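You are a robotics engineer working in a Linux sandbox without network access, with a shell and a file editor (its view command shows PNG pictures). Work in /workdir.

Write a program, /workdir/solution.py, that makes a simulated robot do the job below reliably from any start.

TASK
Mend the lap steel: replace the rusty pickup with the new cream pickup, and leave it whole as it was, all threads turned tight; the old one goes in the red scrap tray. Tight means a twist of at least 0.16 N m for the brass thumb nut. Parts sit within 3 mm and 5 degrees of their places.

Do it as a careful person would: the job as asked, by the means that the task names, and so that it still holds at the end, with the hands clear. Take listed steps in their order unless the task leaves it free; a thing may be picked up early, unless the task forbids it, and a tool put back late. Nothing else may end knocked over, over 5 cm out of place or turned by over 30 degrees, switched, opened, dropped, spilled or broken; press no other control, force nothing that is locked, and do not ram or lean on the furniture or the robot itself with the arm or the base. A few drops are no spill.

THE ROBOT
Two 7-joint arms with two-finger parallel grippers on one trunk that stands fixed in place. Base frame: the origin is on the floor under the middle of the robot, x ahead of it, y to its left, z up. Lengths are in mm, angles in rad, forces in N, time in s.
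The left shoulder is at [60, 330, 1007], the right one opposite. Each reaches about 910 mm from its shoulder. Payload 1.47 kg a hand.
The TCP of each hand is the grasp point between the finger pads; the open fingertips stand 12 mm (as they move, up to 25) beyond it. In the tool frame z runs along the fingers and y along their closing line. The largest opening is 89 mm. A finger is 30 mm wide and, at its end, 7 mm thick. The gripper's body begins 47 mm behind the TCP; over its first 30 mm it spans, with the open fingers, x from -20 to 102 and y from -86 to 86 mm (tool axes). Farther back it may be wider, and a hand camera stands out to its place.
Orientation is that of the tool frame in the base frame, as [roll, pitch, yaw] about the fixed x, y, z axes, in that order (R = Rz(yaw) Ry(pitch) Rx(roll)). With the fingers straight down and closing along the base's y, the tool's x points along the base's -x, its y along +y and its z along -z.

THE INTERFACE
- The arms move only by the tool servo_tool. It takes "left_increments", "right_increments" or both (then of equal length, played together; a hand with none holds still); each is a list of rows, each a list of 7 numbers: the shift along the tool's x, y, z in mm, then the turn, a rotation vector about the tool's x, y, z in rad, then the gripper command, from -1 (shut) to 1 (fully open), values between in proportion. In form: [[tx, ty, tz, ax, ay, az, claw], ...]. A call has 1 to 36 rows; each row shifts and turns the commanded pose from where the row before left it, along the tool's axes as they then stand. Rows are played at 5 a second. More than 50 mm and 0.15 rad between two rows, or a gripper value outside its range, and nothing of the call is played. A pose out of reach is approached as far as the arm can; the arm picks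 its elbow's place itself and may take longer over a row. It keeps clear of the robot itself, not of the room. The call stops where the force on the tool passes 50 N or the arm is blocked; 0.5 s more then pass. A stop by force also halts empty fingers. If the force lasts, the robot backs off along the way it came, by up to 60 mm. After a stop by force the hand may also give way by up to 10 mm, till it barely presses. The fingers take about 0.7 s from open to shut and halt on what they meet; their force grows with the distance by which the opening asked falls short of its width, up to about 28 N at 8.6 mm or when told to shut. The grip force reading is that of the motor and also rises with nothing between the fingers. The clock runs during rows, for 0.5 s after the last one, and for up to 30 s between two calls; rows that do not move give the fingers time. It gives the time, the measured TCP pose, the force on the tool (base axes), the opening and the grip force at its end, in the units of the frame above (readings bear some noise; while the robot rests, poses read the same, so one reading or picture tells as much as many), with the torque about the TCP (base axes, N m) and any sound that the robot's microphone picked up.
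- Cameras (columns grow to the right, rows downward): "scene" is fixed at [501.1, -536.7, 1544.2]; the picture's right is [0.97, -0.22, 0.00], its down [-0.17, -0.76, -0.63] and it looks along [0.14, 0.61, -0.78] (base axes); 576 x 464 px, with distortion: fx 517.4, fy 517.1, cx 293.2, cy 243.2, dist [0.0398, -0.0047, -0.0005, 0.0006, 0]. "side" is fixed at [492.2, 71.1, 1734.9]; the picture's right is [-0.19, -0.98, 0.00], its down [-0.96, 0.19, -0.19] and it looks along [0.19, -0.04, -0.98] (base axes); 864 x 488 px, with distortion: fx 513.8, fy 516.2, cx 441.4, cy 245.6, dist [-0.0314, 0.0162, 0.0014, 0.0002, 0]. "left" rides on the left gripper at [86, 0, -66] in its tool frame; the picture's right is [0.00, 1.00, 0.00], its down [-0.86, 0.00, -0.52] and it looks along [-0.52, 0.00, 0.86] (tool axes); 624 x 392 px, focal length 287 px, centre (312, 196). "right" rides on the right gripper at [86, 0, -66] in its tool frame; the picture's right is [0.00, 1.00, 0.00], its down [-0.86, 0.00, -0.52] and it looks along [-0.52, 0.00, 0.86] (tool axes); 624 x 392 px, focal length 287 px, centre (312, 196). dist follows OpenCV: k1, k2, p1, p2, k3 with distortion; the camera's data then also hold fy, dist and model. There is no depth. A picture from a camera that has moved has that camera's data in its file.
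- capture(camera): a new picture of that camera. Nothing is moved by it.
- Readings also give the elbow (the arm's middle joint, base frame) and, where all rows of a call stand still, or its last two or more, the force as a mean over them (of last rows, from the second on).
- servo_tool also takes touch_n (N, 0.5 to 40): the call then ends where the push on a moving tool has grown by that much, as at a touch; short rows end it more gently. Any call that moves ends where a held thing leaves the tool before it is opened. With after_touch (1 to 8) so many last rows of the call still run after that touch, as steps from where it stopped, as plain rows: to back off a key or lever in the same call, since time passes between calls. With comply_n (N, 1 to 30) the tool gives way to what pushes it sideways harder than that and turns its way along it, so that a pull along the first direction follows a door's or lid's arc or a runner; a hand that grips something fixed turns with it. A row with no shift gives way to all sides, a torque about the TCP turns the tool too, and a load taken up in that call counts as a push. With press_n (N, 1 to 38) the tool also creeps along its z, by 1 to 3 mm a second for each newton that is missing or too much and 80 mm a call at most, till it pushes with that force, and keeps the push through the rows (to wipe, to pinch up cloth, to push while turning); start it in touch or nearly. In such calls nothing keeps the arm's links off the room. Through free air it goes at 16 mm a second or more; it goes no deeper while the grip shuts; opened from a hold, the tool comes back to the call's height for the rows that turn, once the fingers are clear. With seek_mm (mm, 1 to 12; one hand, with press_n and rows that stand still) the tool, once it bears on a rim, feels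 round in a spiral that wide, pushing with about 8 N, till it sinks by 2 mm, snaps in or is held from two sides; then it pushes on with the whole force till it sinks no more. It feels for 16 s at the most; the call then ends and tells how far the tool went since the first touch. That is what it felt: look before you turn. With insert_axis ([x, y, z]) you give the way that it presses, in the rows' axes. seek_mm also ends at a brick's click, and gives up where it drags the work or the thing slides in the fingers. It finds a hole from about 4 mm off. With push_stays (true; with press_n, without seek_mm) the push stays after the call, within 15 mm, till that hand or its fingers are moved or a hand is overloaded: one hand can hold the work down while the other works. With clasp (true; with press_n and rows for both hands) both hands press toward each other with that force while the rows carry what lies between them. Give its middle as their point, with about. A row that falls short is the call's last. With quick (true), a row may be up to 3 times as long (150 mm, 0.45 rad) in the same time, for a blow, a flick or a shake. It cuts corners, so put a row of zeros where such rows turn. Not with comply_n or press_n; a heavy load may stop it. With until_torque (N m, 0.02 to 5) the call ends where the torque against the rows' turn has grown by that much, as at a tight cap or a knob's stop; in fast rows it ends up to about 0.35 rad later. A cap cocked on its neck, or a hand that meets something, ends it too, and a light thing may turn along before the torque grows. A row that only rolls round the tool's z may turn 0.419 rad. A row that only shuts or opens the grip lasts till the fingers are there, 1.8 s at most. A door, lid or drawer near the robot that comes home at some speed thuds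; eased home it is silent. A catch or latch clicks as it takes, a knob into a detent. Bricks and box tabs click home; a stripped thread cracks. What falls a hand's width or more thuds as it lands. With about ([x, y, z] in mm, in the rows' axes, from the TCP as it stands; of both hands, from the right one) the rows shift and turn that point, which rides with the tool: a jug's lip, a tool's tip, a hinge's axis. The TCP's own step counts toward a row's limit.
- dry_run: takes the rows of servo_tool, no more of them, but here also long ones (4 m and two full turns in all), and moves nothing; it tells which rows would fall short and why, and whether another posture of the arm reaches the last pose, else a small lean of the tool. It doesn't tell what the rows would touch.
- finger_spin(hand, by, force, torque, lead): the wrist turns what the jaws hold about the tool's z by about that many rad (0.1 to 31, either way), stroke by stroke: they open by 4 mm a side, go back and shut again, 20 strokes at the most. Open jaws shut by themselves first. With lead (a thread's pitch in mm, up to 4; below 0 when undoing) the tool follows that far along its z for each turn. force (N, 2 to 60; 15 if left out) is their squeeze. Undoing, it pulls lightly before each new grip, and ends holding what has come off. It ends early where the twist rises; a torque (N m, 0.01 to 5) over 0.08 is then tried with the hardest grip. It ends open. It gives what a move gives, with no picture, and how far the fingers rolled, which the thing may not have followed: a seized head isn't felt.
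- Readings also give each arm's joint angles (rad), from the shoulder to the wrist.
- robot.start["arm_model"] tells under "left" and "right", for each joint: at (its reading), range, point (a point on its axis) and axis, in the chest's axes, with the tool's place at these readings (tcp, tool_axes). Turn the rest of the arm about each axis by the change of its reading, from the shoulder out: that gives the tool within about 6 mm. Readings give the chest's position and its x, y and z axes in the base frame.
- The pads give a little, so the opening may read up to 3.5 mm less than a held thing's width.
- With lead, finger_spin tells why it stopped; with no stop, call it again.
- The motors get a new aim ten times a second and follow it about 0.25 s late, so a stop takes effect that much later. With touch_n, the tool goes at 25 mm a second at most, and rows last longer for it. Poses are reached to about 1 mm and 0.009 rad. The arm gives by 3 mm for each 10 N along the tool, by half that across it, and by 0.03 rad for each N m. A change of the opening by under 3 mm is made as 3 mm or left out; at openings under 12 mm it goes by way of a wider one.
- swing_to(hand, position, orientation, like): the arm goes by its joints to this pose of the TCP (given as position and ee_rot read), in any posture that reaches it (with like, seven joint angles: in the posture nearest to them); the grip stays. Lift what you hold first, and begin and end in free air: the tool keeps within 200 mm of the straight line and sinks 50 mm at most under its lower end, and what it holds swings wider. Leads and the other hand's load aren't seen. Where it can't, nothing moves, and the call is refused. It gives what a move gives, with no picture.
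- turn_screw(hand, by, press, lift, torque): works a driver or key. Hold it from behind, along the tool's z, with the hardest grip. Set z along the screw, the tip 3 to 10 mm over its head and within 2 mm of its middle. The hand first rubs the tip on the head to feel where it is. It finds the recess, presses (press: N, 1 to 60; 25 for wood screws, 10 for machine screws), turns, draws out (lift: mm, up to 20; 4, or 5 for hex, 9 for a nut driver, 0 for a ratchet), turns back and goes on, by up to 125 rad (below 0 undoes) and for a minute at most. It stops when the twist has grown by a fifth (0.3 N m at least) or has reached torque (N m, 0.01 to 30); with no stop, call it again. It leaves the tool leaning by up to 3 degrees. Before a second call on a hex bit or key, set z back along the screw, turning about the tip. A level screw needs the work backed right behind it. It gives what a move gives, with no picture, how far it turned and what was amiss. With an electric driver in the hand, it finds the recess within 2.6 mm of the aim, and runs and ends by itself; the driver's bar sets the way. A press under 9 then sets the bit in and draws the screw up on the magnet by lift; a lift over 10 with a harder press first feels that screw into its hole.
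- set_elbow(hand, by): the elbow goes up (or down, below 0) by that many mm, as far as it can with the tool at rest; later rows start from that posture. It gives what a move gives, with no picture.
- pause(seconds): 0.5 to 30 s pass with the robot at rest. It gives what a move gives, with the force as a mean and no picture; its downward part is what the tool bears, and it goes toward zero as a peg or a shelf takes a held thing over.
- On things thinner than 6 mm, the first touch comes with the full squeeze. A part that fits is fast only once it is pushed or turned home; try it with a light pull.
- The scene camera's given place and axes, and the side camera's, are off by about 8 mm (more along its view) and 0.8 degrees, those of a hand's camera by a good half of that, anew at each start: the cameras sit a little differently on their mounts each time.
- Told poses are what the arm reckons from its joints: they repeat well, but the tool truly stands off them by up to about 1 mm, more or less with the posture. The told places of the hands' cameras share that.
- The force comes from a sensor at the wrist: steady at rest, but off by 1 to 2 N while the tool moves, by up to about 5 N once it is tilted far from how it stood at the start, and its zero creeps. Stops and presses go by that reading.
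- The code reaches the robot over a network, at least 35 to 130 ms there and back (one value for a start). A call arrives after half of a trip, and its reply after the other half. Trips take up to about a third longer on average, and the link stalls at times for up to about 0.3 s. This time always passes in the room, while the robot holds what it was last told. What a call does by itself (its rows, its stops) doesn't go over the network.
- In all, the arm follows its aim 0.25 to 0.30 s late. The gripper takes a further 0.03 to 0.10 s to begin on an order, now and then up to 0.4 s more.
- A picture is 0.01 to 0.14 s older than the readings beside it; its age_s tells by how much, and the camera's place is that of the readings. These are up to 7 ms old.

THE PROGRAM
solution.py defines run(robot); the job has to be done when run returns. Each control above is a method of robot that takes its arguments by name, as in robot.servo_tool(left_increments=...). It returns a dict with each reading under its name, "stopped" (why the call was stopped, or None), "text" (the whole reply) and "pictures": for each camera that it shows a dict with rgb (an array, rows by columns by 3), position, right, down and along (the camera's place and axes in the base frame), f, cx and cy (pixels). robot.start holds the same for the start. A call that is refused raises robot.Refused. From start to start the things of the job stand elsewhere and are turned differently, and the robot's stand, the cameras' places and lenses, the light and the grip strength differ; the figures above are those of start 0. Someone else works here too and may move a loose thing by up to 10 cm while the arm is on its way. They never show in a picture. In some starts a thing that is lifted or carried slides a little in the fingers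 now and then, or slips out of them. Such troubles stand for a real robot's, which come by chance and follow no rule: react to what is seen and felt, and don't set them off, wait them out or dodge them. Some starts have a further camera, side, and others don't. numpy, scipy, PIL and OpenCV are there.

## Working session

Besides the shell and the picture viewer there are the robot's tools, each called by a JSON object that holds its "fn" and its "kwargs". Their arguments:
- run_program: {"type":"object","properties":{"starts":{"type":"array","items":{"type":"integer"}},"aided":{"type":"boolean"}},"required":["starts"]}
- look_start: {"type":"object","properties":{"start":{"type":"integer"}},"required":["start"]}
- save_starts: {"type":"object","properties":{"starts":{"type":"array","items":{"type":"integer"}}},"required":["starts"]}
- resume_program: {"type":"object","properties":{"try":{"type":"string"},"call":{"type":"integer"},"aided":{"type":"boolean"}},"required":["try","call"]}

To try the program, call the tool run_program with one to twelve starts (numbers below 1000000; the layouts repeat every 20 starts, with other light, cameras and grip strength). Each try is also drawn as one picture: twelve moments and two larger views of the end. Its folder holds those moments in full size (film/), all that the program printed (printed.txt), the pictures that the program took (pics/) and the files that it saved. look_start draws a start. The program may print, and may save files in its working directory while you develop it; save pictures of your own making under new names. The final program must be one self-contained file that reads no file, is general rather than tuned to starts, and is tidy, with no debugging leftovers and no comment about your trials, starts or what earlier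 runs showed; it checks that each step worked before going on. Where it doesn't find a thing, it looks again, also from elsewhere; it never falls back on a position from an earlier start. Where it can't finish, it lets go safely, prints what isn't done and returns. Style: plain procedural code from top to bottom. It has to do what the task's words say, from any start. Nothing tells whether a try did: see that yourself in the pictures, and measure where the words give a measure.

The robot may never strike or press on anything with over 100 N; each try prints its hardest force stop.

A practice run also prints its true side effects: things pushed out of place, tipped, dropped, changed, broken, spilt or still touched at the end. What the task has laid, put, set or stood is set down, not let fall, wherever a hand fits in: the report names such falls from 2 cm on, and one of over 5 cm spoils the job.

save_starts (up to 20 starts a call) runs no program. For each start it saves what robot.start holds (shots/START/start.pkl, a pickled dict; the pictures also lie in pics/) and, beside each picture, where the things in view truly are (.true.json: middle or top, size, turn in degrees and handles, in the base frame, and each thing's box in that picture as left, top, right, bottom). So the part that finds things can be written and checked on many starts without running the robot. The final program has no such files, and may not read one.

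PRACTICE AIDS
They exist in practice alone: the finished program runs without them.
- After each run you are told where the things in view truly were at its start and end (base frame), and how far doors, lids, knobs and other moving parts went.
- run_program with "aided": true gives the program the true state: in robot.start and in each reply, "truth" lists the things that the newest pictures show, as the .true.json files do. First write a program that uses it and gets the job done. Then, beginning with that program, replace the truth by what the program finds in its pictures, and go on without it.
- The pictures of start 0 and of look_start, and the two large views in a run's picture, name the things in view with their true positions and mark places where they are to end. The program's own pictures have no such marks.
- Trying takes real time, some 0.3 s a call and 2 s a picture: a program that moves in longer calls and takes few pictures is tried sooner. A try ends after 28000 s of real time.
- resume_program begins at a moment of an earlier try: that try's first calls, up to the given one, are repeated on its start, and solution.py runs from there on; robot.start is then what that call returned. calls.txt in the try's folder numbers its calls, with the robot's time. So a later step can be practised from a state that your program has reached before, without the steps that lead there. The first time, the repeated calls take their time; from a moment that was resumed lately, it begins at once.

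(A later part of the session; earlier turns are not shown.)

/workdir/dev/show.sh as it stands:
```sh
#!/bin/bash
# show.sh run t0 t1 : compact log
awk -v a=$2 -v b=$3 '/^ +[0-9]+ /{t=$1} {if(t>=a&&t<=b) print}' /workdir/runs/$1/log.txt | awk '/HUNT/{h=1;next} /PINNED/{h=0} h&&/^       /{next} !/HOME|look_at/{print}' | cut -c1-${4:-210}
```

{"fn": "run_program", "kwargs": {"starts": [248,249,250,251,252,253,254,255,256,257,258,259], "aided": true}}

```text
start 248: the program ran to its end; ended at 870 s after 295 calls; force stops 0; side effects: none; picture: runs/052_start248/film.png
truly, at the start (base frame, mm): new cream pickup middle [585.0, 116.0, 751.0], turned -42.0 degrees; chrome hand rest middle [735.0, 150.0, 794.0], turned -90.0 degrees; brass thumb nut middle [671.0, 150.0, 803.0], turned -90.0 degrees; rusty pickup middle [735.0, 150.0, 783.0], turned -90.0 degrees; scrap top [595.0, -250.0, 744.0], turned -90.0 degrees; red scrap tray middle [595.0, -250.0, 755.0], turned -90.0 degrees; lap steel guitar middle [735.0, -132.0, 768.0], turned -90.0 degrees
truly, at the end (base frame, mm): new cream pickup middle [734.0, 149.0, 783.0], turned -90.0 degrees; chrome hand rest middle [735.0, 149.0, 794.0], turned -90.0 degrees; brass thumb nut middle [670.0, 149.0, 803.0], turned 66.0 degrees; rusty pickup middle [596.0, -249.0, 755.0], turned 0.0 degrees; scrap top [595.0, -250.0, 744.0], turned -90.0 degrees; red scrap tray middle [595.0, -250.0, 755.0], turned -90.0 degrees
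  285 INJECT nut [630.1 190.5 786.5   0.1   0.4  25.7]
  286 Could not yet take the nut off: the nut slipped from the fingers.
  320 INJECT hand rest [734.6 103.6 793.2   0.1  -0.1  -0.7]
  322 Could not yet take the hand rest off: the hand rest slipped from the fingers.
  388 INJECT old pickup [603.5 126.3 780.7  -0.4  -0.4  -0.8]
  390 Could not yet put the old pickup in the tray: the old pickup slipped from the fingers.
  450 Could not yet put the old pickup in the tray: the old pickup is not where it was.
  567 INJECT new pickup [603.9 123.6 789.2  -0.   -0.2  -0.3]
  569 Could not yet fit the new pickup: the new pickup slipped from the fingers.
  865 The lap steel is mended.

start 249: the program ran to its end; ended at 1225 s after 610 calls; force stops 0; side effects: none; picture: runs/052_start249/film.png
truly, at the start (base frame, mm): new cream pickup middle [556.0, 56.0, 751.0], turned 34.0 degrees; chrome hand rest middle [735.0, 200.0, 794.0], turned -90.0 degrees; brass thumb nut middle [671.0, 200.0, 803.0], turned -90.0 degrees; rusty pickup middle [735.0, 200.0, 783.0], turned -90.0 degrees; scrap top [595.0, -200.0, 744.0], turned -90.0 degrees; red scrap tray middle [595.0, -200.0, 755.0], turned -90.0 degrees
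truly, at the end (base frame, mm): new cream pickup middle [582.0, 189.0, 751.0], turned 75.0 degrees; chrome hand rest middle [740.0, 116.0, 794.0], turned -90.0 degrees; brass thumb nut middle [577.0, 269.0, 759.0], turned 49.0 degrees; rusty pickup middle [595.0, -199.0, 755.0], turned 0.0 degrees; scrap top [595.0, -200.0, 744.0], turned -90.0 degrees; red scrap tray middle [595.0, -200.0, 755.0], turned -90.0 degrees
  270 INJECT nut [622.6 231.8 780.2  -0.4   0.4  71.9]
  272 Could not yet take the nut off: the nut slipped from the fingers.
  358 INJECT old pickup [717.  172.2 791.4  -0.1  -0.8  -0.3]
  360 Could not yet put the old pickup in the tray: the old pickup slipped from the fingers.
  489 INJECT new pickup [734.9 178.2 790.7  -0.1  -0.1  -0.2]
  490 Could not yet fit the new pickup: the new pickup slipped from the fingers.
  525 INJECT new pickup [735.4 184.2 791.1   0.2  -0.6  -0.5]
  526 Could not yet fit the new pickup: the new pickup slipped from the fingers.
  597 Could not yet fit the new pickup: the new pickup does not go home.
  683 Could not yet fit the new pickup: the new pickup does not go home.
  770 Could not yet fit the new pickup: the new pickup does not go home.
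  854 Could not yet fit the new pickup: the new pickup does not go home.
  940 Could not yet fit the new pickup: the new pickup does not go home.
 1026 Could not yet fit the new pickup: the new pickup does not go home.
 1113 Could not yet fit the new pickup: the new pickup does not go home.
 1200 Could not yet fit the new pickup: the new pickup does not go home.
 1225 Not done: fit the new pickup; put the hand rest back; screw the nut tight.

start 250: the program ran to its end; ended at 757 s after 237 calls; force stops 0; side effects: none; picture: runs/052_start250/film.png
truly, at the start (base frame, mm): new cream pickup middle [554.0, 128.0, 751.0], turned -34.0 degrees; chrome hand rest middle [735.0, 200.0, 794.0], turned -90.0 degrees; brass thumb nut middle [671.0, 200.0, 803.0], turned -90.0 degrees; rusty pickup middle [735.0, 200.0, 783.0], turned -90.0 degrees; scrap top [595.0, -200.0, 744.0], turned -90.0 degrees; red scrap tray middle [595.0, -200.0, 755.0], turned -90.0 degrees; lap steel guitar middle [735.0, -82.0, 768.0], turned -90.0 degrees
truly, at the end (base frame, mm): new cream pickup middle [735.0, 201.0, 783.0], turned -90.0 degrees; chrome hand rest middle [735.0, 200.0, 794.0], turned -90.0 degrees; brass thumb nut middle [671.0, 200.0, 803.0], turned -26.0 degrees; rusty pickup middle [594.0, -198.0, 755.0], turned 0.0 degrees; scrap top [595.0, -200.0, 744.0], turned -90.0 degrees; red scrap tray middle [595.0, -200.0, 755.0], turned -90.0 degrees
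  261 INJECT nut [626.6 243.2 779.6  -1.    0.7  81.2]
  263 Could not yet take the nut off: the nut slipped from the fingers.
  401 INJECT new pickup [604.9 171.6 779.8   0.1  -0.1  -0. ]
  402 Could not yet fit the new pickup: the new pickup slipped from the fingers.
  442 INJECT new pickup [697.1 172.2 791.2  -0.2  -0.   -0. ]
  443 Could not yet fit the new pickup: the new pickup slipped from the fingers.
  479 INJECT new pickup [697.5 172.6 790.9   0.2  -0.2   2.3]
  480 Could not yet fit the new pickup: the new pickup slipped from the fingers.
  752 The lap steel is mended.

start 251: the program ran to its end; ended at 707 s after 216 calls; force stops 0; side effects: none; picture: runs/052_start251/film.png
truly, at the start (base frame, mm): new cream pickup middle [574.0, -128.0, 751.0], turned -173.0 degrees; chrome hand rest middle [735.0, 100.0, 794.0], turned -90.0 degrees; brass thumb nut middle [671.0, 100.0, 803.0], turned -90.0 degrees; rusty pickup middle [735.0, 100.0, 783.0], turned -90.0 degrees; scrap top [595.0, -300.0, 744.0], turned -90.0 degrees; red scrap tray middle [595.0, -300.0, 755.0], turned -90.0 degrees
truly, at the end (base frame, mm): new cream pickup middle [735.0, 100.0, 783.0], turned -90.0 degrees; chrome hand rest middle [736.0, 100.0, 794.0], turned -90.0 degrees; brass thumb nut middle [671.0, 100.0, 803.0], turned -119.0 degrees; rusty pickup middle [595.0, -300.0, 755.0], turned 0.0 degrees; scrap top [595.0, -300.0, 744.0], turned -90.0 degrees; red scrap tray middle [595.0, -300.0, 755.0], turned -90.0 degrees
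  350 Could not yet put the old pickup in the tray: the old pickup slipped from the fingers.
  418 Could not yet fit the new pickup: the new pickup is not where it was.
  702 The lap steel is mended.

start 252: the program ran to its end; ended at 650 s after 180 calls; force stops 0; side effects: none; picture: runs/052_start252/film.png
truly, at the start (base frame, mm): new cream pickup middle [586.0, -32.0, 751.0], turned -11.0 degrees; chrome hand rest middle [735.0, 200.0, 794.0], turned -90.0 degrees; brass thumb nut middle [671.0, 200.0, 803.0], turned -90.0 degrees; rusty pickup middle [735.0, 200.0, 783.0], turned -90.0 degrees; scrap top [595.0, -200.0, 744.0], turned -90.0 degrees; red scrap tray middle [595.0, -200.0, 755.0], turned -90.0 degrees; lap steel guitar middle [735.0, -82.0, 768.0], turned -90.0 degrees
truly, at the end (base frame, mm): new cream pickup middle [735.0, 200.0, 783.0], turned 90.0 degrees; chrome hand rest middle [736.0, 199.0, 794.0], turned -90.0 degrees; brass thumb nut middle [671.0, 200.0, 803.0], turned 64.0 degrees; rusty pickup middle [595.0, -198.0, 755.0], turned 0.0 degrees; scrap top [595.0, -200.0, 744.0], turned -90.0 degrees; red scrap tray middle [595.0, -200.0, 755.0], turned -90.0 degrees
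  644 The lap steel is mended.

start 253: the program ran to its end; ended at 698 s after 216 calls; force stops 0; side effects: none; picture: runs/052_start253/film.png
truly, at the start (base frame, mm): new cream pickup middle [564.0, 176.0, 751.0], turned -26.0 degrees; chrome hand rest middle [735.0, 300.0, 794.0], turned -90.0 degrees; brass thumb nut middle [671.0, 300.0, 803.0], turned -90.0 degrees; rusty pickup middle [735.0, 300.0, 783.0], turned -90.0 degrees; scrap top [595.0, -100.0, 744.0], turned -90.0 degrees; red scrap tray middle [595.0, -100.0, 755.0], turned -90.0 degrees; lap steel guitar middle [735.0, 19.0, 768.0], turned -90.0 degrees
truly, at the end (base frame, mm): new cream pickup middle [735.0, 300.0, 783.0], turned -90.0 degrees; chrome hand rest middle [735.0, 300.0, 794.0], turned -90.0 degrees; brass thumb nut middle [671.0, 300.0, 803.0], turned -108.0 degrees; rusty pickup middle [596.0, -102.0, 755.0], turned -180.0 degrees; scrap top [595.0, -100.0, 744.0], turned -90.0 degrees
  394 INJECT hand rest [735.1 271.4 800.3  -0.4  -0.4  -0. ]
  395 Could not yet put the hand rest back: the hand rest slipped from the fingers.
  448 INJECT nut [649.4 316.4 793.2  -0.    0.2  -0.9]
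  450 Could not yet screw the nut tight: the nut slipped from the fingers.
  483 INJECT nut [650.9 315.6 801.    0.3  -0.   -1.4]
  485 Could not yet screw the nut tight: the nut slipped from the fingers.
  692 The lap steel is mended.

start 254: the program ran to its end; ended at 684 s after 194 calls; force stops 0; side effects: none; picture: runs/052_start254/film.png
truly, at the start (base frame, mm): new cream pickup middle [553.0, 16.0, 751.0], turned 156.0 degrees; chrome hand rest middle [735.0, 250.0, 794.0], turned -90.0 degrees; brass thumb nut middle [671.0, 250.0, 803.0], turned -90.0 degrees; rusty pickup middle [735.0, 250.0, 783.0], turned -90.0 degrees; scrap top [595.0, -150.0, 744.0], turned -90.0 degrees; red scrap tray middle [595.0, -150.0, 755.0], turned -90.0 degrees; lap steel guitar middle [735.0, -32.0, 768.0], turned -90.0 degrees
truly, at the end (base frame, mm): new cream pickup middle [735.0, 250.0, 783.0], turned -90.0 degrees; chrome hand rest middle [735.0, 250.0, 794.0], turned -90.0 degrees; brass thumb nut middle [671.0, 250.0, 803.0], turned 106.0 degrees; rusty pickup middle [596.0, -153.0, 755.0], turned -180.0 degrees; scrap top [595.0, -150.0, 744.0], turned -90.0 degrees; red scrap tray middle [595.0, -150.0, 755.0], turned -90.0 degrees
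  325 INJECT hand rest [733.3 164.7 791.2  -0.2  -0.4  -0.1]
  326 Could not yet take the hand rest off: the hand rest slipped from the fingers.
  679 The lap steel is mended.

start 255: the program ran to its end; ended at 642 s after 184 calls; force stops 0; side effects: none; picture: runs/052_start255/film.png
truly, at the start (base frame, mm): new cream pickup middle [558.0, 62.0, 751.0], turned 145.0 degrees; chrome hand rest middle [735.0, 200.0, 794.0], turned -90.0 degrees; brass thumb nut middle [671.0, 200.0, 803.0], turned -90.0 degrees; rusty pickup middle [735.0, 200.0, 783.0], turned -90.0 degrees; scrap top [595.0, -200.0, 744.0], turned -90.0 degrees; red scrap tray middle [595.0, -200.0, 755.0], turned -90.0 degrees
truly, at the end (base frame, mm): new cream pickup middle [735.0, 199.0, 783.0], turned 90.0 degrees; chrome hand rest middle [735.0, 199.0, 794.0], turned -90.0 degrees; brass thumb nut middle [671.0, 199.0, 803.0], turned -58.0 degrees; rusty pickup middle [596.0, -198.0, 755.0], turned 0.0 degrees; scrap top [595.0, -200.0, 744.0], turned -90.0 degrees; red scrap tray middle [595.0, -200.0, 755.0], turned -90.0 degrees
  258 INJECT nut [614.6 253.4 779.3  -0.2  -0.4  49.2]
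  260 Could not yet take the nut off: the nut slipped from the fingers.
  638 The lap steel is mended.

start 256: the program ran to its end; ended at 962 s after 262 calls; force stops 0; side effects: none; picture: runs/052_start256/film.png
truly, at the start (base frame, mm): new cream pickup middle [566.0, 144.0, 751.0], turned 122.0 degrees; chrome hand rest middle [735.0, 200.0, 794.0], turned -90.0 degrees; brass thumb nut middle [671.0, 200.0, 803.0], turned -90.0 degrees; rusty pickup middle [735.0, 200.0, 783.0], turned -90.0 degrees; scrap top [595.0, -200.0, 744.0], turned -90.0 degrees; red scrap tray middle [595.0, -200.0, 755.0], turned -90.0 degrees; lap steel guitar middle [735.0, -82.0, 768.0], turned -90.0 degrees
truly, at the end (base frame, mm): new cream pickup middle [735.0, 201.0, 783.0], turned 90.0 degrees; chrome hand rest middle [735.0, 201.0, 794.0], turned -90.0 degrees; brass thumb nut middle [671.0, 201.0, 803.0], turned 109.0 degrees; rusty pickup middle [595.0, -199.0, 755.0], turned 0.0 degrees; scrap top [595.0, -200.0, 744.0], turned -90.0 degrees; red scrap tray middle [595.0, -200.0, 755.0], turned -90.0 degrees
  454 INJECT nut [584.  265.  780.8   0.4   0.8   1. ]
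  455 Could not yet take the nut off: the nut slipped from the fingers.
  488 INJECT hand rest [733.9 153.4 794.3  -0.2  -0.6   0.1]
  490 Could not yet take the hand rest off: the hand rest slipped from the fingers.
  548 INJECT old pickup [724.6 173.5 791.2  -0.3  -0.2  -0. ]
  549 Could not yet put the old pickup in the tray: the old pickup slipped from the fingers.
  662 INJECT new pickup [706.  172.1 791.3  -0.4  -0.3   0.2]
  664 Could not yet fit the new pickup: the new pickup slipped from the fingers.
  958 The lap steel is mended.

start 257: the program ran to its end; ended at 784 s after 253 calls; force stops 0; side effects: none; picture: runs/052_start257/film.png
truly, at the start (base frame, mm): new cream pickup middle [537.0, 239.0, 751.0], turned -11.0 degrees; chrome hand rest middle [735.0, 250.0, 794.0], turned -90.0 degrees; brass thumb nut middle [671.0, 250.0, 803.0], turned -90.0 degrees; rusty pickup middle [735.0, 250.0, 783.0], turned -90.0 degrees; scrap top [595.0, -150.0, 744.0], turned -90.0 degrees; red scrap tray middle [595.0, -150.0, 755.0], turned -90.0 degrees
truly, at the end (base frame, mm): new cream pickup middle [735.0, 251.0, 783.0], turned -90.0 degrees; chrome hand rest middle [736.0, 251.0, 794.0], turned -90.0 degrees; brass thumb nut middle [672.0, 251.0, 803.0], turned -115.0 degrees; rusty pickup middle [595.0, -149.0, 755.0], turned 0.0 degrees; scrap top [595.0, -150.0, 744.0], turned -90.0 degrees; red scrap tray middle [595.0, -150.0, 755.0], turned -90.0 degrees
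  288 INJECT hand rest [735.2 241.1 801.6  -0.1  -0.4   0.1]
  289 Could not yet take the hand rest off: the hand rest slipped from the fingers.
  327 INJECT hand rest [731.3 475.5 779.6   0.2  -0.5  12.2]
  329 Could not yet take the hand rest off: the hand rest slipped from the fingers.
  361 INJECT hand rest [731.7 465.6 779.7  -0.   -0.3  10.3]
  362 Could not yet take the hand rest off: the hand rest slipped from the fingers.
  426 INJECT old pickup [735.  241.3 792.   -0.3  -0.5  -0.3]
  428 Could not yet put the old pickup in the tray: the old pickup slipped from the fingers.
  778 The lap steel is mended.

start 258: the program ran to its end; ended at 840 s after 287 calls; force stops 0; side effects: none; picture: runs/052_start258/film.png
truly, at the start (base frame, mm): new cream pickup middle [586.0, -62.0, 751.0], turned 150.0 degrees; chrome hand rest middle [735.0, 100.0, 794.0], turned -90.0 degrees; brass thumb nut middle [671.0, 100.0, 803.0], turned -90.0 degrees; rusty pickup middle [735.0, 100.0, 783.0], turned -90.0 degrees; scrap top [595.0, -300.0, 744.0], turned -90.0 degrees; red scrap tray middle [595.0, -300.0, 755.0], turned -90.0 degrees
truly, at the end (base frame, mm): new cream pickup middle [735.0, 100.0, 783.0], turned -90.0 degrees; chrome hand rest middle [736.0, 100.0, 794.0], turned -90.0 degrees; brass thumb nut middle [671.0, 100.0, 803.0], turned -119.0 degrees; rusty pickup middle [596.0, -299.0, 755.0], turned 0.0 degrees; scrap top [595.0, -300.0, 744.0], turned -90.0 degrees; red scrap tray middle [595.0, -300.0, 755.0], turned -90.0 degrees
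  282 INJECT hand rest [734.8  62.2 793.6  -0.1  -0.4  -0.2]
  284 Could not yet take the hand rest off: the hand rest slipped from the fingers.
  319 INJECT hand rest [734.8  33.7 790.3  -0.   -0.1   0. ]
  321 Could not yet take the hand rest off: the hand rest slipped from the fingers.
  374 INJECT hand rest [735.4  24.3 791.3  -0.1  -0.3   0.7]
  376 Could not yet take the hand rest off: the hand rest slipped from the fingers.
  431 INJECT old pickup [734.6  81.5 791.   -0.2  -0.3  -0.3]
  433 Could not yet put the old pickup in the tray: the old pickup slipped from the fingers.
  500 Could not yet put the old pickup in the tray: the fingers missed the old pickup.
  836 The lap steel is mended.

start 259: the program ran to its end; ended at 687 s after 204 calls; force stops 0; side effects: none; picture: runs/052_start259/film.png
truly, at the start (base frame, mm): new cream pickup middle [612.0, 109.0, 751.0], turned 177.0 degrees; chrome hand rest middle [735.0, 200.0, 794.0], turned -90.0 degrees; brass thumb nut middle [671.0, 200.0, 803.0], turned -90.0 degrees; rusty pickup middle [735.0, 200.0, 783.0], turned -90.0 degrees; scrap top [595.0, -200.0, 744.0], turned -90.0 degrees; red scrap tray middle [595.0, -200.0, 755.0], turned -90.0 degrees; lap steel guitar middle [735.0, -82.0, 768.0], turned -90.0 degrees
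truly, at the end (base frame, mm): new cream pickup middle [735.0, 201.0, 783.0], turned -91.0 degrees; chrome hand rest middle [736.0, 200.0, 794.0], turned -90.0 degrees; brass thumb nut middle [671.0, 200.0, 803.0], turned -81.0 degrees; rusty pickup middle [597.0, -200.0, 755.0], turned 0.0 degrees; scrap top [595.0, -200.0, 744.0], turned -90.0 degrees; red scrap tray middle [595.0, -200.0, 755.0], turned -90.0 degrees
  262 INJECT nut [588.2 263.9 780.3  -0.2   0.5  25.8]
  264 Could not yet take the nut off: the nut slipped from the fingers.
  436 INJECT hand rest [734.1 143.2 790.7   0.   -0.3  -0.4]
  437 Could not yet put the hand rest back: the hand rest slipped from the fingers.
  683 The lap steel is mended.
```

```bash
cd /workdir; dev/show.sh 052_start249 524 690 230
```

```text
  524 LOOK 44 left lift
       fit new pickup [738.1 184.6 796.9   0.2  -0.5  -0.5] moved 4.3 sup 0.95 merit 113 marks 0.92 col 0.92 | true [738.0, 186.0, 796.0] 90.0 0
       fit new pickup [737.1 184.6 795.7   0.   -0.2  -0.5] moved 4.1 sup 0.96 merit 113 marks 0.94 col 0.94 | true [738.0, 186.0, 796.0] 90.0 0
INJECT new pickup [735.4 184.2 791.1   0.2  -0.6  -0.5]
Could not yet fit the new pickup: the new pickup slipped from the fingers.
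  542 PINNED new pickup (array([737.8, 184.8, 793.3]), np.float64(1.0)) ([738.0, 186.0, 793.0], 0)
  542 SQUARE left new pickup [  0.    0.   36.5 180.    0.    0. ]
  542 SQUARE right new pickup None
  552 LOOK 48 left approach
       fit new pickup [737.3 184.9 781.5   0.6   0.   -0.6] moved 0.6 sup 0.98 merit 155 marks 0.94 col 0.94 | true [738.0, 186.0, 782.0] 90.0 0
  556 set_jaws left [737.9 184.7 817.2] F [0.  0.  0.3] M [0.03, -0.03, -0.01] op 24.1 27.8 j [-0.129, 1.173, 0.262] 
  558 LOOK 49 left lift
       fit new pickup [738.4 185.  797.3   0.3  -0.6  -0.5] moved 4.8 sup 0.96 merit 114 marks 0.92 col 0.93 | true [738.0, 186.0, 796.0] 90.0 0
       fit new pickup [737.3 185.  796.1   0.1  -0.3  -0.5] moved 4.6 sup 0.96 merit 114 marks 0.94 col 0.95 | true [738.0, 186.0, 796.0] 90.0 0
  560 carry left [737.7 198.4 823.1] F [ 0.  -0.3 -0.5] M [0.04, -0.02, -0.02] op 24.1 27.9 j [-0.159, 1.208, 0.258] 
  560 LOOK 50 left put_into
       fit new pickup [737.3 198.3 788.   -0.2   0.4   0.1] moved 1.1 sup 0.97 merit 116 marks 0.95 col 0.92 | true [737.0, 200.0, 787.0] 90.0 1
       fit new pickup [737.  198.3 787.8  -0.2   0.5   0.1] moved 1.4 sup 0.97 merit 116 marks 0.95 col 0.93 | true [737.0, 200.0, 787.0] 90.0 1
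       fit guitar [734.7 198.9 782.   -0.1  -0.1  -0.1] moved 0.7 sup 0.95 merit 550 marks 0.81 col 0.70 
  564 lower left [738.8 198.6 817.3] F [-0.1 -0.1  0.2] M [0.01, -0.05, -0.02] op 24.1 28.4 j [-0.164, 1.169, 0.265] stopped in row 5 (left hand): the force on the tool changed 
  564 LOWER new pickup gap 12.2 aside [ 1.  -0.2]
  567 put_on left [739.7 198.7 817.3] F [ 0.2 -0.3  1. ] M [0.01, -0.09, -0.03] op 24.1 27.6 j [-0.159, 1.166, 0.262] stopped in row 10 (left hand): the force on the tool changed
  568 carry left [737.6 199.5 823.8] F [ 0.1  0.2 -0.5] M [-0.02, 0.0, -0.02] op 24.1 28.0 j [-0.161, 1.201, 0.253] 
  568 LOOK 51 left put_into
       fit new pickup [737.2 199.6 788.7  -0.1   0.2  -0.4] moved 0.2 sup 0.97 merit 116 marks 0.94 col 0.92 | true [738.0, 201.0, 788.0] 90.0 1
       fit new pickup [737.1 199.6 788.7  -0.2   0.3  -0.3] moved 0.3 sup 0.98 merit 120 marks 0.97 col 0.92 | true [738.0, 201.0, 788.0] 90.0 1
       fit guitar [734.6 199.  782.3  -0.   -0.1  -0.1] moved 0.3 sup 0.97 merit 571 marks 0.95 col 0.70 
  572 lower left [738.6 199.3 817.6] F [0.3 0.2 0.6] M [0.02, -0.05, 0.0] op 24.1 27.8 j [-0.161, 1.187, 0.262] stopped in row 4 (left hand): the force on the tool changed 
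  572 LOWER new pickup gap 12.1 aside [ 0.4 -0.4]
  575 put_on left [738.6 199.5 817.3] F [ 0.3 -0.5  0.8] M [0.01, -0.05, -0.04] op 24.1 28.1 j [-0.159, 1.166, 0.262] stopped in row 12 (left hand): the force on the tool changed
  576 carry left [737.6 198.9 824.2] F [ 0.  -0.1 -0.6] M [0.0, -0.02, -0.02] op 24.1 28.1 j [-0.155, 1.196, 0.253] 
  576 LOOK 52 left put_into
       fit new pickup [737.  198.9 788.9  -0.4   0.1  -0.2] moved 0.1 sup 0.95 merit 112 marks 0.91 col 0.92 | true [737.0, 200.0, 789.0] 90.0 1
       fit new pickup [736.9 198.9 788.9  -0.4   0.2  -0.2] moved 0.1 sup 0.95 merit 112 marks 0.91 col 0.92 | true [737.0, 200.0, 789.0] 90.0 1
       fit guitar [734.7 198.9 782.2  -0.   -0.1  -0.1] moved 0.1 sup 0.97 merit 578 marks 0.98 col 0.70 
  580 lower left [738.2 197.5 817.3] F [-0.1  0.3  1.2] M [0.03, -0.12, 0.0] op 24.1 28.4 j [-0.161, 1.178, 0.258] stopped in row 5 (left hand): the force on the tool changed 
  580 LOWER new pickup gap 11.8 aside [ 0.  -0.4]
  582 put_on left [738.8 197.9 817.3] F [-0.2  0.   1.6] M [0.05, -0.08, -0.01] op 24.1 28.5 j [-0.161, 1.171, 0.258] stopped in row 10 (left hand): the force on the tool changed
  584 carry left [738.7 198.4 824.3] F [-0.1 -0.3 -0.7] M [0.04, -0.03, -0.01] op 24.1 27.5 j [-0.157, 1.194, 0.264] 
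  584 LOOK 53 left put_into
       fit new pickup [738.2 199.1 789.1  -0.1  -0.1   0.2] moved 0.0 sup 0.97 merit 116 marks 0.94 col 0.93 | true [739.0, 200.0, 789.0] 90.0 0
       fit new pickup [738.2 199.1 789.1  -0.1  -0.1   0.2] moved 0.0 sup 0.97 merit 116 marks 0.94 col 0.93 | true [739.0, 200.0, 789.0] 90.0 0
       fit guitar [734.5 199.3 781.7  -0.1  -0.1  -0.1] moved 0.6 sup 0.97 merit 569 marks 0.93 col 0.70 
  587 lower left [739.6 199.4 817.6] F [-0.4  0.   0.7] M [0.02, -0.13, 0.0] op 24.1 27.9 j [-0.159, 1.182, 0.253] stopped in row 4 (left hand): the force on the tool changed 
  587 LOWER new pickup gap 12.5 aside [0.8 0.3]
  590 put_on left [739.6 199.  817.3] F [-0.1 -0.2  1.1] M [0.03, -0.09, -0.02] op 24.1 27.9 j [-0.157, 1.157, 0.255] stopped in row 11 (left hand): the force on the tool changed
  592 carry left [736.8 199.  823.8] F [-0.3 -0.3 -0.8] M [0.05, -0.06, -0.02] op 24.1 28.1 j [-0.152, 1.201, 0.26] 
  592 LOOK 54 left put_into
       fit new pickup [736.3 199.2 788.7  -0.3   0.4   0.2] moved 0.0 sup 0.95 merit 112 marks 0.91 col 0.93 | true [737.0, 201.0, 788.0] 90.0 1
       fit new pickup [736.3 199.2 788.6  -0.3   0.3   0.3] moved 0.1 sup 0.95 merit 112 marks 0.91 col 0.93 | true [737.0, 201.0, 788.0] 90.0 1
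       fit guitar [734.5 199.2 781.6  -0.1  -0.1  -0.1] moved 0.1 sup 0.97 merit 579 marks 0.98 col 0.71 
  595 lower left [738.  198.9 817.4] F [-0.7 -0.1  1.2] M [0.01, -0.11, -0.03] op 24.1 27.8 j [-0.157, 1.173, 0.257] stopped in row 4 (left hand): the force on the tool changed 
  595 LOWER new pickup gap 12.4 aside [ 0.8 -0.2]
  597 put_on left [736.4 198.9 815.7] F [-0.6 -0.6 -0.3] M [0.03, 0.0, 0.0] op 24.1 27.4 j [-0.157, 1.168, 0.257] stopped in row 7 (left hand): the force on the tool changed 
Could not yet fit the new pickup: the new pickup does not go home.
  599 carry left [735.9 170.9 824.6] F [ 0.  -0.1 -0.6] M [0.0, -0.01, -0.01] op 24.1 28.0 j [-0.157, 1.211, 0.293] 
  606 carry left [606.  171.4 824.8] F [ 0.   0.  -0.5] M [0.01, -0.01, -0.02] op 24.1 28.0 j [-0.136, 0.866, 0.368] 
  608 carry left [581.2 189.  814.2] F [-0.2 -0.1 -0.7] M [0.02, -0.04, -0.02] op 24.1 28.1 j [-0.141, 0.78, 0.099] 
  608 LOOK 55 left put_on_table
       fit new pickup [580.9 188.8 778.9  -1.   -0.3 -14.8] moved 0.1 sup 0.98 merit 118 marks 0.95 col 0.95 | true [581.0, 190.0, 779.0] 75.0 1
       fit new pickup [580.9 188.8 778.9  -1.   -0.3 -14.8] moved 0.2 sup 0.98 merit 118 marks 0.95 col 0.95 | true [581.0, 190.0, 779.0] 75.0 1
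  614 lower left [581.3 188.  775.5] F [-0.2  0.1  0.3] M [0.02, -0.06, -0.01] op 24.1 27.9 j [-0.168, 0.695, 0.112] stopped in row 11 (left hand): the force on the tool changed
  614 LOWER new pickup gap 1.7 aside [-0.1 -0.3]
  616 set_jaws left [581.3 188.  775.5] F [-0.1 -0.1  0.3] M [0.02, -0.03, -0.01] op 41.1 0.1 j [-0.168, 0.695, 0.112] 
  617 LOOK 56 left release
       fit new pickup [581.1 188.2 739.5  -0.   -0.  -15.4] moved 3.3 sup 0.99 merit 159 marks 0.98 col 0.91 | true [582.0, 189.0, 740.0] 75.0 0
  624 SQUARE left new pickup [  0.    0.   36.5 180.    0.    0. ]
  624 SQUARE right new pickup None
  628 LOOK 57 left approach
       fit new pickup [580.8 188.6 739.3  -0.   -0.  -15.5] moved 0.5 sup 0.97 merit 152 marks 0.93 col 0.92 | true [582.0, 189.0, 740.0] 75.0 0
  633 set_jaws left [581.4 189.1 775.7] F [-0.1  0.   0.4] M [0.03, -0.01, -0.01] op 24.1 28.2 j [-0.155, 0.695, 0.099] 
  635 LOOK 58 left lift
       fit new pickup [582.  188.8 754.7  -0.   -0.5 -15.6] moved 3.9 sup 0.98 merit 120 marks 0.95 col 0.93 | true [582.0, 190.0, 754.0] 74.0 0
       fit new pickup [581.1 189.  753.6  -0.1  -0.2 -15.6] moved 3.7 sup 0.98 merit 118 marks 0.95 col 0.94 | true [582.0, 190.0, 754.0] 74.0 0
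  638 carry left [606.9 171.8 813.5] F [-0.1 -0.1 -0.8] M [0.0, -0.03, -0.01] op 24.1 28.4 j [-0.105, 0.836, 0.347] 
  644 carry left [736.9 171.6 824.2] F [-0.2  0.1 -0.7] M [-0.01, -0.05, -0.02] op 24.1 27.9 j [-0.112, 1.206, 0.274] 
  646 carry left [737.4 199.9 823.9] F [ 0.  -0.3 -0.6] M [0.05, -0.01, -0.01] op 24.1 27.5 j [-0.108, 1.18, 0.236] 
  646 LOOK 59 left put_into
       fit new pickup [738.2 200.  788.3  -0.3  -0.2  -0.1] moved 0.6 sup 0.96 merit 116 marks 0.92 col 0.92 | true [738.0, 201.0, 788.0] 90.0 0
       fit new pickup [738.  200.  788.1  -0.4  -0.1  -0.1] moved 0.8 sup 0.95 merit 113 marks 0.91 col 0.92 | true [738.0, 201.0, 788.0] 90.0 0
       fit guitar [735.1 199.2 781.6  -0.1  -0.1  -0.2] moved 0.6 sup 0.98 merit 587 marks 0.98 col 0.70 
  650 lower left [738.9 199.5 817.8] F [ 0.  -0.1  0.5] M [0.01, -0.04, -0.02] op 24.1 28.3 j [-0.113, 1.168, 0.239] stopped in row 5 (left hand): the force on the tool changed 
  650 LOWER new pickup gap 12.7 aside [1.5 0.3]
  652 put_on left [738.9 199.3 817.8] F [0.3 0.2 0.9] M [0.04, -0.1, -0.01] op 24.1 28.2 j [-0.11, 1.162, 0.239] stopped in row 10 (left hand): the force on the tool changed
  654 carry left [737.2 200.4 824.1] F [-0.1  0.  -0.8] M [0.0, -0.04, -0.03] op 24.1 28.0 j [-0.11, 1.192, 0.237] 
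  654 LOOK 60 left put_into
       fit new pickup [737.5 200.7 788.2  -0.    0.1   0. ] moved 0.2 sup 0.97 merit 117 marks 0.95 col 0.92 | true [738.0, 202.0, 788.0] 90.0 1
       fit new pickup [737.5 200.7 788.2  -0.    0.1   0. ] moved 0.3 sup 0.97 merit 117 marks 0.95 col 0.92 | true [738.0, 202.0, 788.0] 90.0 1
       fit guitar [735.2 199.2 781.5  -0.1  -0.1  -0.2] moved 0.1 sup 0.97 merit 571 marks 0.99 col 0.70 
  658 lower left [738.8 200.  817.7] F [ 0.3 -0.2  0.5] M [-0.02, -0.05, -0.02] op 24.1 27.7 j [-0.11, 1.169, 0.239] stopped in row 4 (left hand): the force on the tool changed 
  658 LOWER new pickup gap 12.5 aside [ 1.1 -0.1]
  660 put_on left [739.  200.  817.7] F [ 0.6 -0.1  0.9] M [-0.01, -0.05, -0.04] op 24.1 27.9 j [-0.106, 1.164, 0.237] stopped in row 11 (left hand): the force on the tool changed
  662 carry left [737.  198.4 824. ] F [ 0.2  0.1 -0.7] M [-0.01, 0.01, -0.02] op 24.1 27.5 j [-0.108, 1.197, 0.239] 
  662 LOOK 61 left put_into
       fit new pickup [737.2 198.8 788.3  -0.1   0.1   0.1] moved 0.0 sup 0.96 merit 115 marks 0.94 col 0.92 | true [737.0, 200.0, 788.0] 90.0 1
       fit new pickup [737.2 198.8 788.3  -0.2   0.1   0.1] moved 0.0 sup 0.96 merit 115 marks 0.94 col 0.92 | true [737.0, 200.0, 788.0] 90.0 1
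       fit guitar [735.1 199.  781.9  -0.   -0.1  -0.2] moved 0.5 sup 0.95 merit 551 marks 0.88 col 0.70 
  665 lower left [737.7 198.3 817.9] F [ 0.1 -0.1  0.2] M [0.04, -0.05, -0.01] op 24.1 28.0 j [-0.11, 1.175, 0.232] stopped in row 4 (left hand): the force on the tool changed 
  665 LOWER new pickup gap 12.3 aside [0.1 0.1]
  668 put_on left [738.7 198.5 817.6] F [ 0.3 -0.1  0.9] M [0.0, -0.1, -0.02] op 24.1 28.2 j [-0.11, 1.166, 0.239] stopped in row 11 (left hand): the force on the tool changed
  669 carry left [738.2 198.3 824.6] F [ 0.   0.  -0.6] M [-0.01, -0.03, -0.02] op 24.1 27.8 j [-0.11, 1.208, 0.239] 
  669 LOOK 62 left put_into
       fit new pickup [739.1 198.9 788.9   0.1   0.1   0. ] moved 0.1 sup 0.96 merit 115 marks 0.94 col 0.92 | true [739.0, 200.0, 788.0] 90.0 1
       fit new pickup [739.1 198.9 789.    0.1   0.1   0. ] moved 0.1 sup 0.96 merit 115 marks 0.94 col 0.92 | true [739.0, 200.0, 788.0] 90.0 1
       fit guitar [735.2 199.3 781.5  -0.1  -0.1  -0.2] moved 0.5 sup 0.98 merit 583 marks 0.97 col 0.70 
  673 lower left [738.7 198.9 818. ] F [-0.3  0.2  0.5] M [-0.01, -0.06, -0.01] op 24.1 27.5 j [-0.11, 1.19, 0.239] stopped in row 4 (left hand): the force on the tool changed 
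  673 LOWER new pickup gap 12.8 aside [ 0.1 -0.2]
  676 put_on left [739.6 198.7 817.7] F [-0.1 -0.1  1.8] M [-0.06, -0.1, -0.02] op 24.1 28.1 j [-0.112, 1.178, 0.241] stopped in row 11 (left hand): the force on the tool changed
  677 carry left [736.7 199.7 824.1] F [ 0.  -0.1 -0.3] M [0.02, -0.01, -0.03] op 24.1 27.5 j [-0.106, 1.194, 0.237] 
  677 LOOK 63 left put_into
       fit new pickup [736.9 200.2 788.6  -0.1   0.    0. ] moved 0.0 sup 0.98 merit 118 marks 0.95 col 0.92 | true [737.0, 201.0, 788.0] 90.0 1
       fit new pickup [736.9 200.2 788.6  -0.1   0.1   0. ] moved 0.1 sup 0.98 merit 118 marks 0.95 col 0.92 | true [737.0, 201.0, 788.0] 90.0 1
       fit guitar [735.  199.4 781.5  -0.1  -0.1  -0.2] moved 0.2 sup 0.96 merit 569 marks 0.96 col 0.70 
  681 lower left [736.1 199.5 817.1] F [-1.2  0.   0.1] M [0.01, -0.06, 0.0] op 24.1 27.8 j [-0.108, 1.18, 0.23] stopped in row 4 (left hand): the force on the tool changed 
  681 LOWER new pickup gap 11.9 aside [-0.8  0.2]
  683 put_on left [735.7 199.3 816.4] F [-0.6 -0.5 -0.3] M [0.0, 0.02, 0.0] op 24.1 28.1 j [-0.108, 1.164, 0.234] stopped in row 8 (left hand): the force on the tool changed 
Could not yet fit the new pickup: the new pickup does not go home.
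  685 carry left [735.7 171.4 824.5] F [-0.3 -0.1 -0.6] M [0.02, -0.06, -0.03] op 24.1 27.9 j [-0.106, 1.222, 0.269] 
```

```bash
cd /workdir; dev/show.sh 052_start256 70 456 230
```

```text
   70 LOOK 10 left centre_on_nut
       fit guitar [734.7 199.7 782.4   0.1  -0.2  -0.1] moved 0.7 sup 0.99 merit 486 marks 1.00 col 0.68 
       fit nut [670.7 199.8 784.1  -0.3  -0.1  -0.1] moved 0.1 sup 0.86 merit 67 marks -1.00 col 0.77 | true [671.0, 200.0, 784.0] -90.0 0
  135 SPIN {'by': -31.0, 'lead': -1} [ 670.9  200.4  836.5 -179.1   -0.2  168.1] -15.708 op 35.6 None
  135 LOOK 11 left centre_on_nut
       fit guitar [735.7 200.1 781.9   0.1  -0.2   0.1] moved 1.2 sup 0.91 merit 482 marks 0.89 col 0.89 
       fit nut [672.  199.9 786.2  -0.   -0.3   0.1] moved 0.9 sup 0.97 merit 85 marks -1.00 col 0.88 | true [671.0, 200.0, 786.0] 89.0 0
  208 SPIN {'by': -25.498156371015764, 'lead': -1} [ 671.1  200.6  837.9 -179.5    0.3  158.2] -15.533 op 35.6 None
  208 LOOK 12 left centre_on_nut
       fit guitar [735.4 200.2 782.4   0.1  -0.1   0.1] moved 0.6 sup 0.91 merit 480 marks 0.91 col 0.86 
       fit nut [671.7 200.1 789.   -0.   -0.1   0.1] moved 0.7 sup 0.96 merit 86 marks -1.00 col 0.87 | true [671.0, 201.0, 789.0] -101.0 0
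  282 SPIN {'by': -11.428995401405523, 'lead': -1} [ 671.2  200.5  840.9 -180.     0.3   36.8] -9.844 op 35.6 it turns too hard, or the strokes slip, at about 0.39 N m
  282 LOOK 13 left centre_on_nut
       fit guitar [735.  200.  783.3  -0.   -0.1   0. ] moved 1.0 sup 0.96 merit 430 marks 1.00 col 0.72 
       fit nut [670.7 200.2 790.5  -0.3  -0.1   0. ] moved 0.8 sup 0.86 merit 65 marks -1.00 col 0.74 | true [671.0, 201.0, 790.0] 77.0 0
  328 SPIN {'by': -7.816295832072424, 'lead': -1} [ 670.9  199.6  841.2 -179.4    0.3  122.3] -7.819 op 35.6 None
  328 LOOK 14 left centre_on_nut
       fit guitar [734.3 200.2 782.4   0.   -0.1   0.1] moved 1.2 sup 0.87 merit 375 marks 0.94 col 0.87 
       fit nut [670.3 200.  790.2   0.1   0.    0.1] moved 0.2 sup 0.92 merit 79 marks -1.00 col 0.83 | true [670.0, 200.0, 790.0] 82.0 0
  330 set_jaws left [670.4 200.1 840. ] F [-0.2 -0.4 -0.1] M [0.08, -0.08, -0.02] op 24.0 27.9 j [0.257, 1.011, 2.194] 
  332 comes_away left [670.5 200.1 840.1] F [ 1.  -0.9 -0.2] M [-0.01, -0.03, -0.01] op 24.0 28.1 j [0.257, 1.014, 2.194] stopped in row 5 (left hand): the force on the tool changed 
  334 set_jaws left [670.5 200.1 840.1] F [ 0.2 -0.1 -0.4] M [0.01, 0.01, -0.02] op 40.7 0.0 j [0.257, 1.014, 2.194] 
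  334 LOOK 15 left centre_on_nut
       fit guitar [734.6 200.  781.9   0.1  -0.1   0.1] moved 0.6 sup 0.90 merit 433 marks 0.87 col 0.87 
       fit nut [670.3 199.7 789.7   0.2   0.1   0.1] moved 0.3 sup 0.92 merit 79 marks -1.00 col 0.82 | true [670.0, 200.0, 790.0] 83.0 0
  368 SPIN {'by': -5.0, 'lead': -1} [ 671.3  200.   840.2 -179.5    0.1   48. ] -4.992 op 35.6 None
  368 LOOK 16 left centre_on_nut
       fit guitar [734.6 200.3 783.1  -0.1  -0.1   0.1] moved 1.3 sup 0.97 merit 390 marks 1.00 col 0.78 
       fit nut [670.6 200.1 790.3  -0.2   0.2   0.1] moved 0.4 sup 0.89 merit 72 marks -1.00 col 0.73 | true [671.0, 200.0, 790.0] 11.0 0
  419 SPIN {'by': -7.753303283129914, 'lead': -1} [670.1 200.4 841.4 180.    0.1  -0.2] -5.096 op 35.6 it turns too hard, or the strokes slip, at about 0.39 N m
  419 LOOK 17 left centre_on_nut
       fit guitar [734.2 200.6 782.5  -0.   -0.2   0. ] moved 0.8 sup 0.99 merit 488 marks 0.99 col 0.68 
       fit nut [670.1 200.6 790.2  -0.1  -0.1   0. ] moved 0.1 sup 0.98 merit 86 marks -1.00 col 0.83 | true [670.0, 201.0, 790.0] -62.0 0
  422 set_jaws left [670.  200.5 839.3] F [ 0.1 -0.8  0.3] M [0.09, 0.02, -0.01] op 24.0 28.0 j [-0.031, 0.995, 0.223] 
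  423 comes_away left [669.9 200.6 840. ] F [ 0.4 -0.5  0. ] M [0.08, 0.05, -0.01] op 24.0 28.0 j [-0.031, 0.995, 0.223] stopped in row 5 (left hand): the force on the tool changed 
  425 set_jaws left [669.8 200.6 839.8] F [ 0.2 -0.7 -0.1] M [0.1, 0.03, -0.01] op 40.7 0.1 j [-0.031, 0.995, 0.223] 
  425 LOOK 18 left centre_on_nut
       fit guitar [734.3 200.7 782.5   0.   -0.3   0. ] moved 0.1 sup 0.99 merit 487 marks 0.99 col 0.67 
       fit nut [670.2 200.8 790.4  -0.3  -0.1   0. ] moved 0.3 sup 0.85 merit 68 marks -1.00 col 0.83 | true [670.0, 201.0, 790.0] -62.0 0
  448 SPIN {'by': -5.0, 'lead': -1} [ 670.1  200.3  845.3 -180.     0.2  105.5] -4.992 op 23.5 it has come off its thread and is still held
  450 LOOK 19 left lift
       fit nut [670.5 199.5 810.    0.2   0.9 105.5] moved 0.6 sup 0.91 merit 46 marks -1.00 col 0.86 | true [670.0, 200.0, 810.0] -135.0 0
       fit nut [670.6 198.9 809.4   0.3   1.1 105.5] moved 1.4 sup 0.95 merit 50 marks -1.00 col 0.87 | true [670.0, 200.0, 810.0] -135.0 0
INJECT nut [584.  265.  780.8   0.4   0.8   1. ]
Could not yet take the nut off: the nut slipped from the fingers.
```

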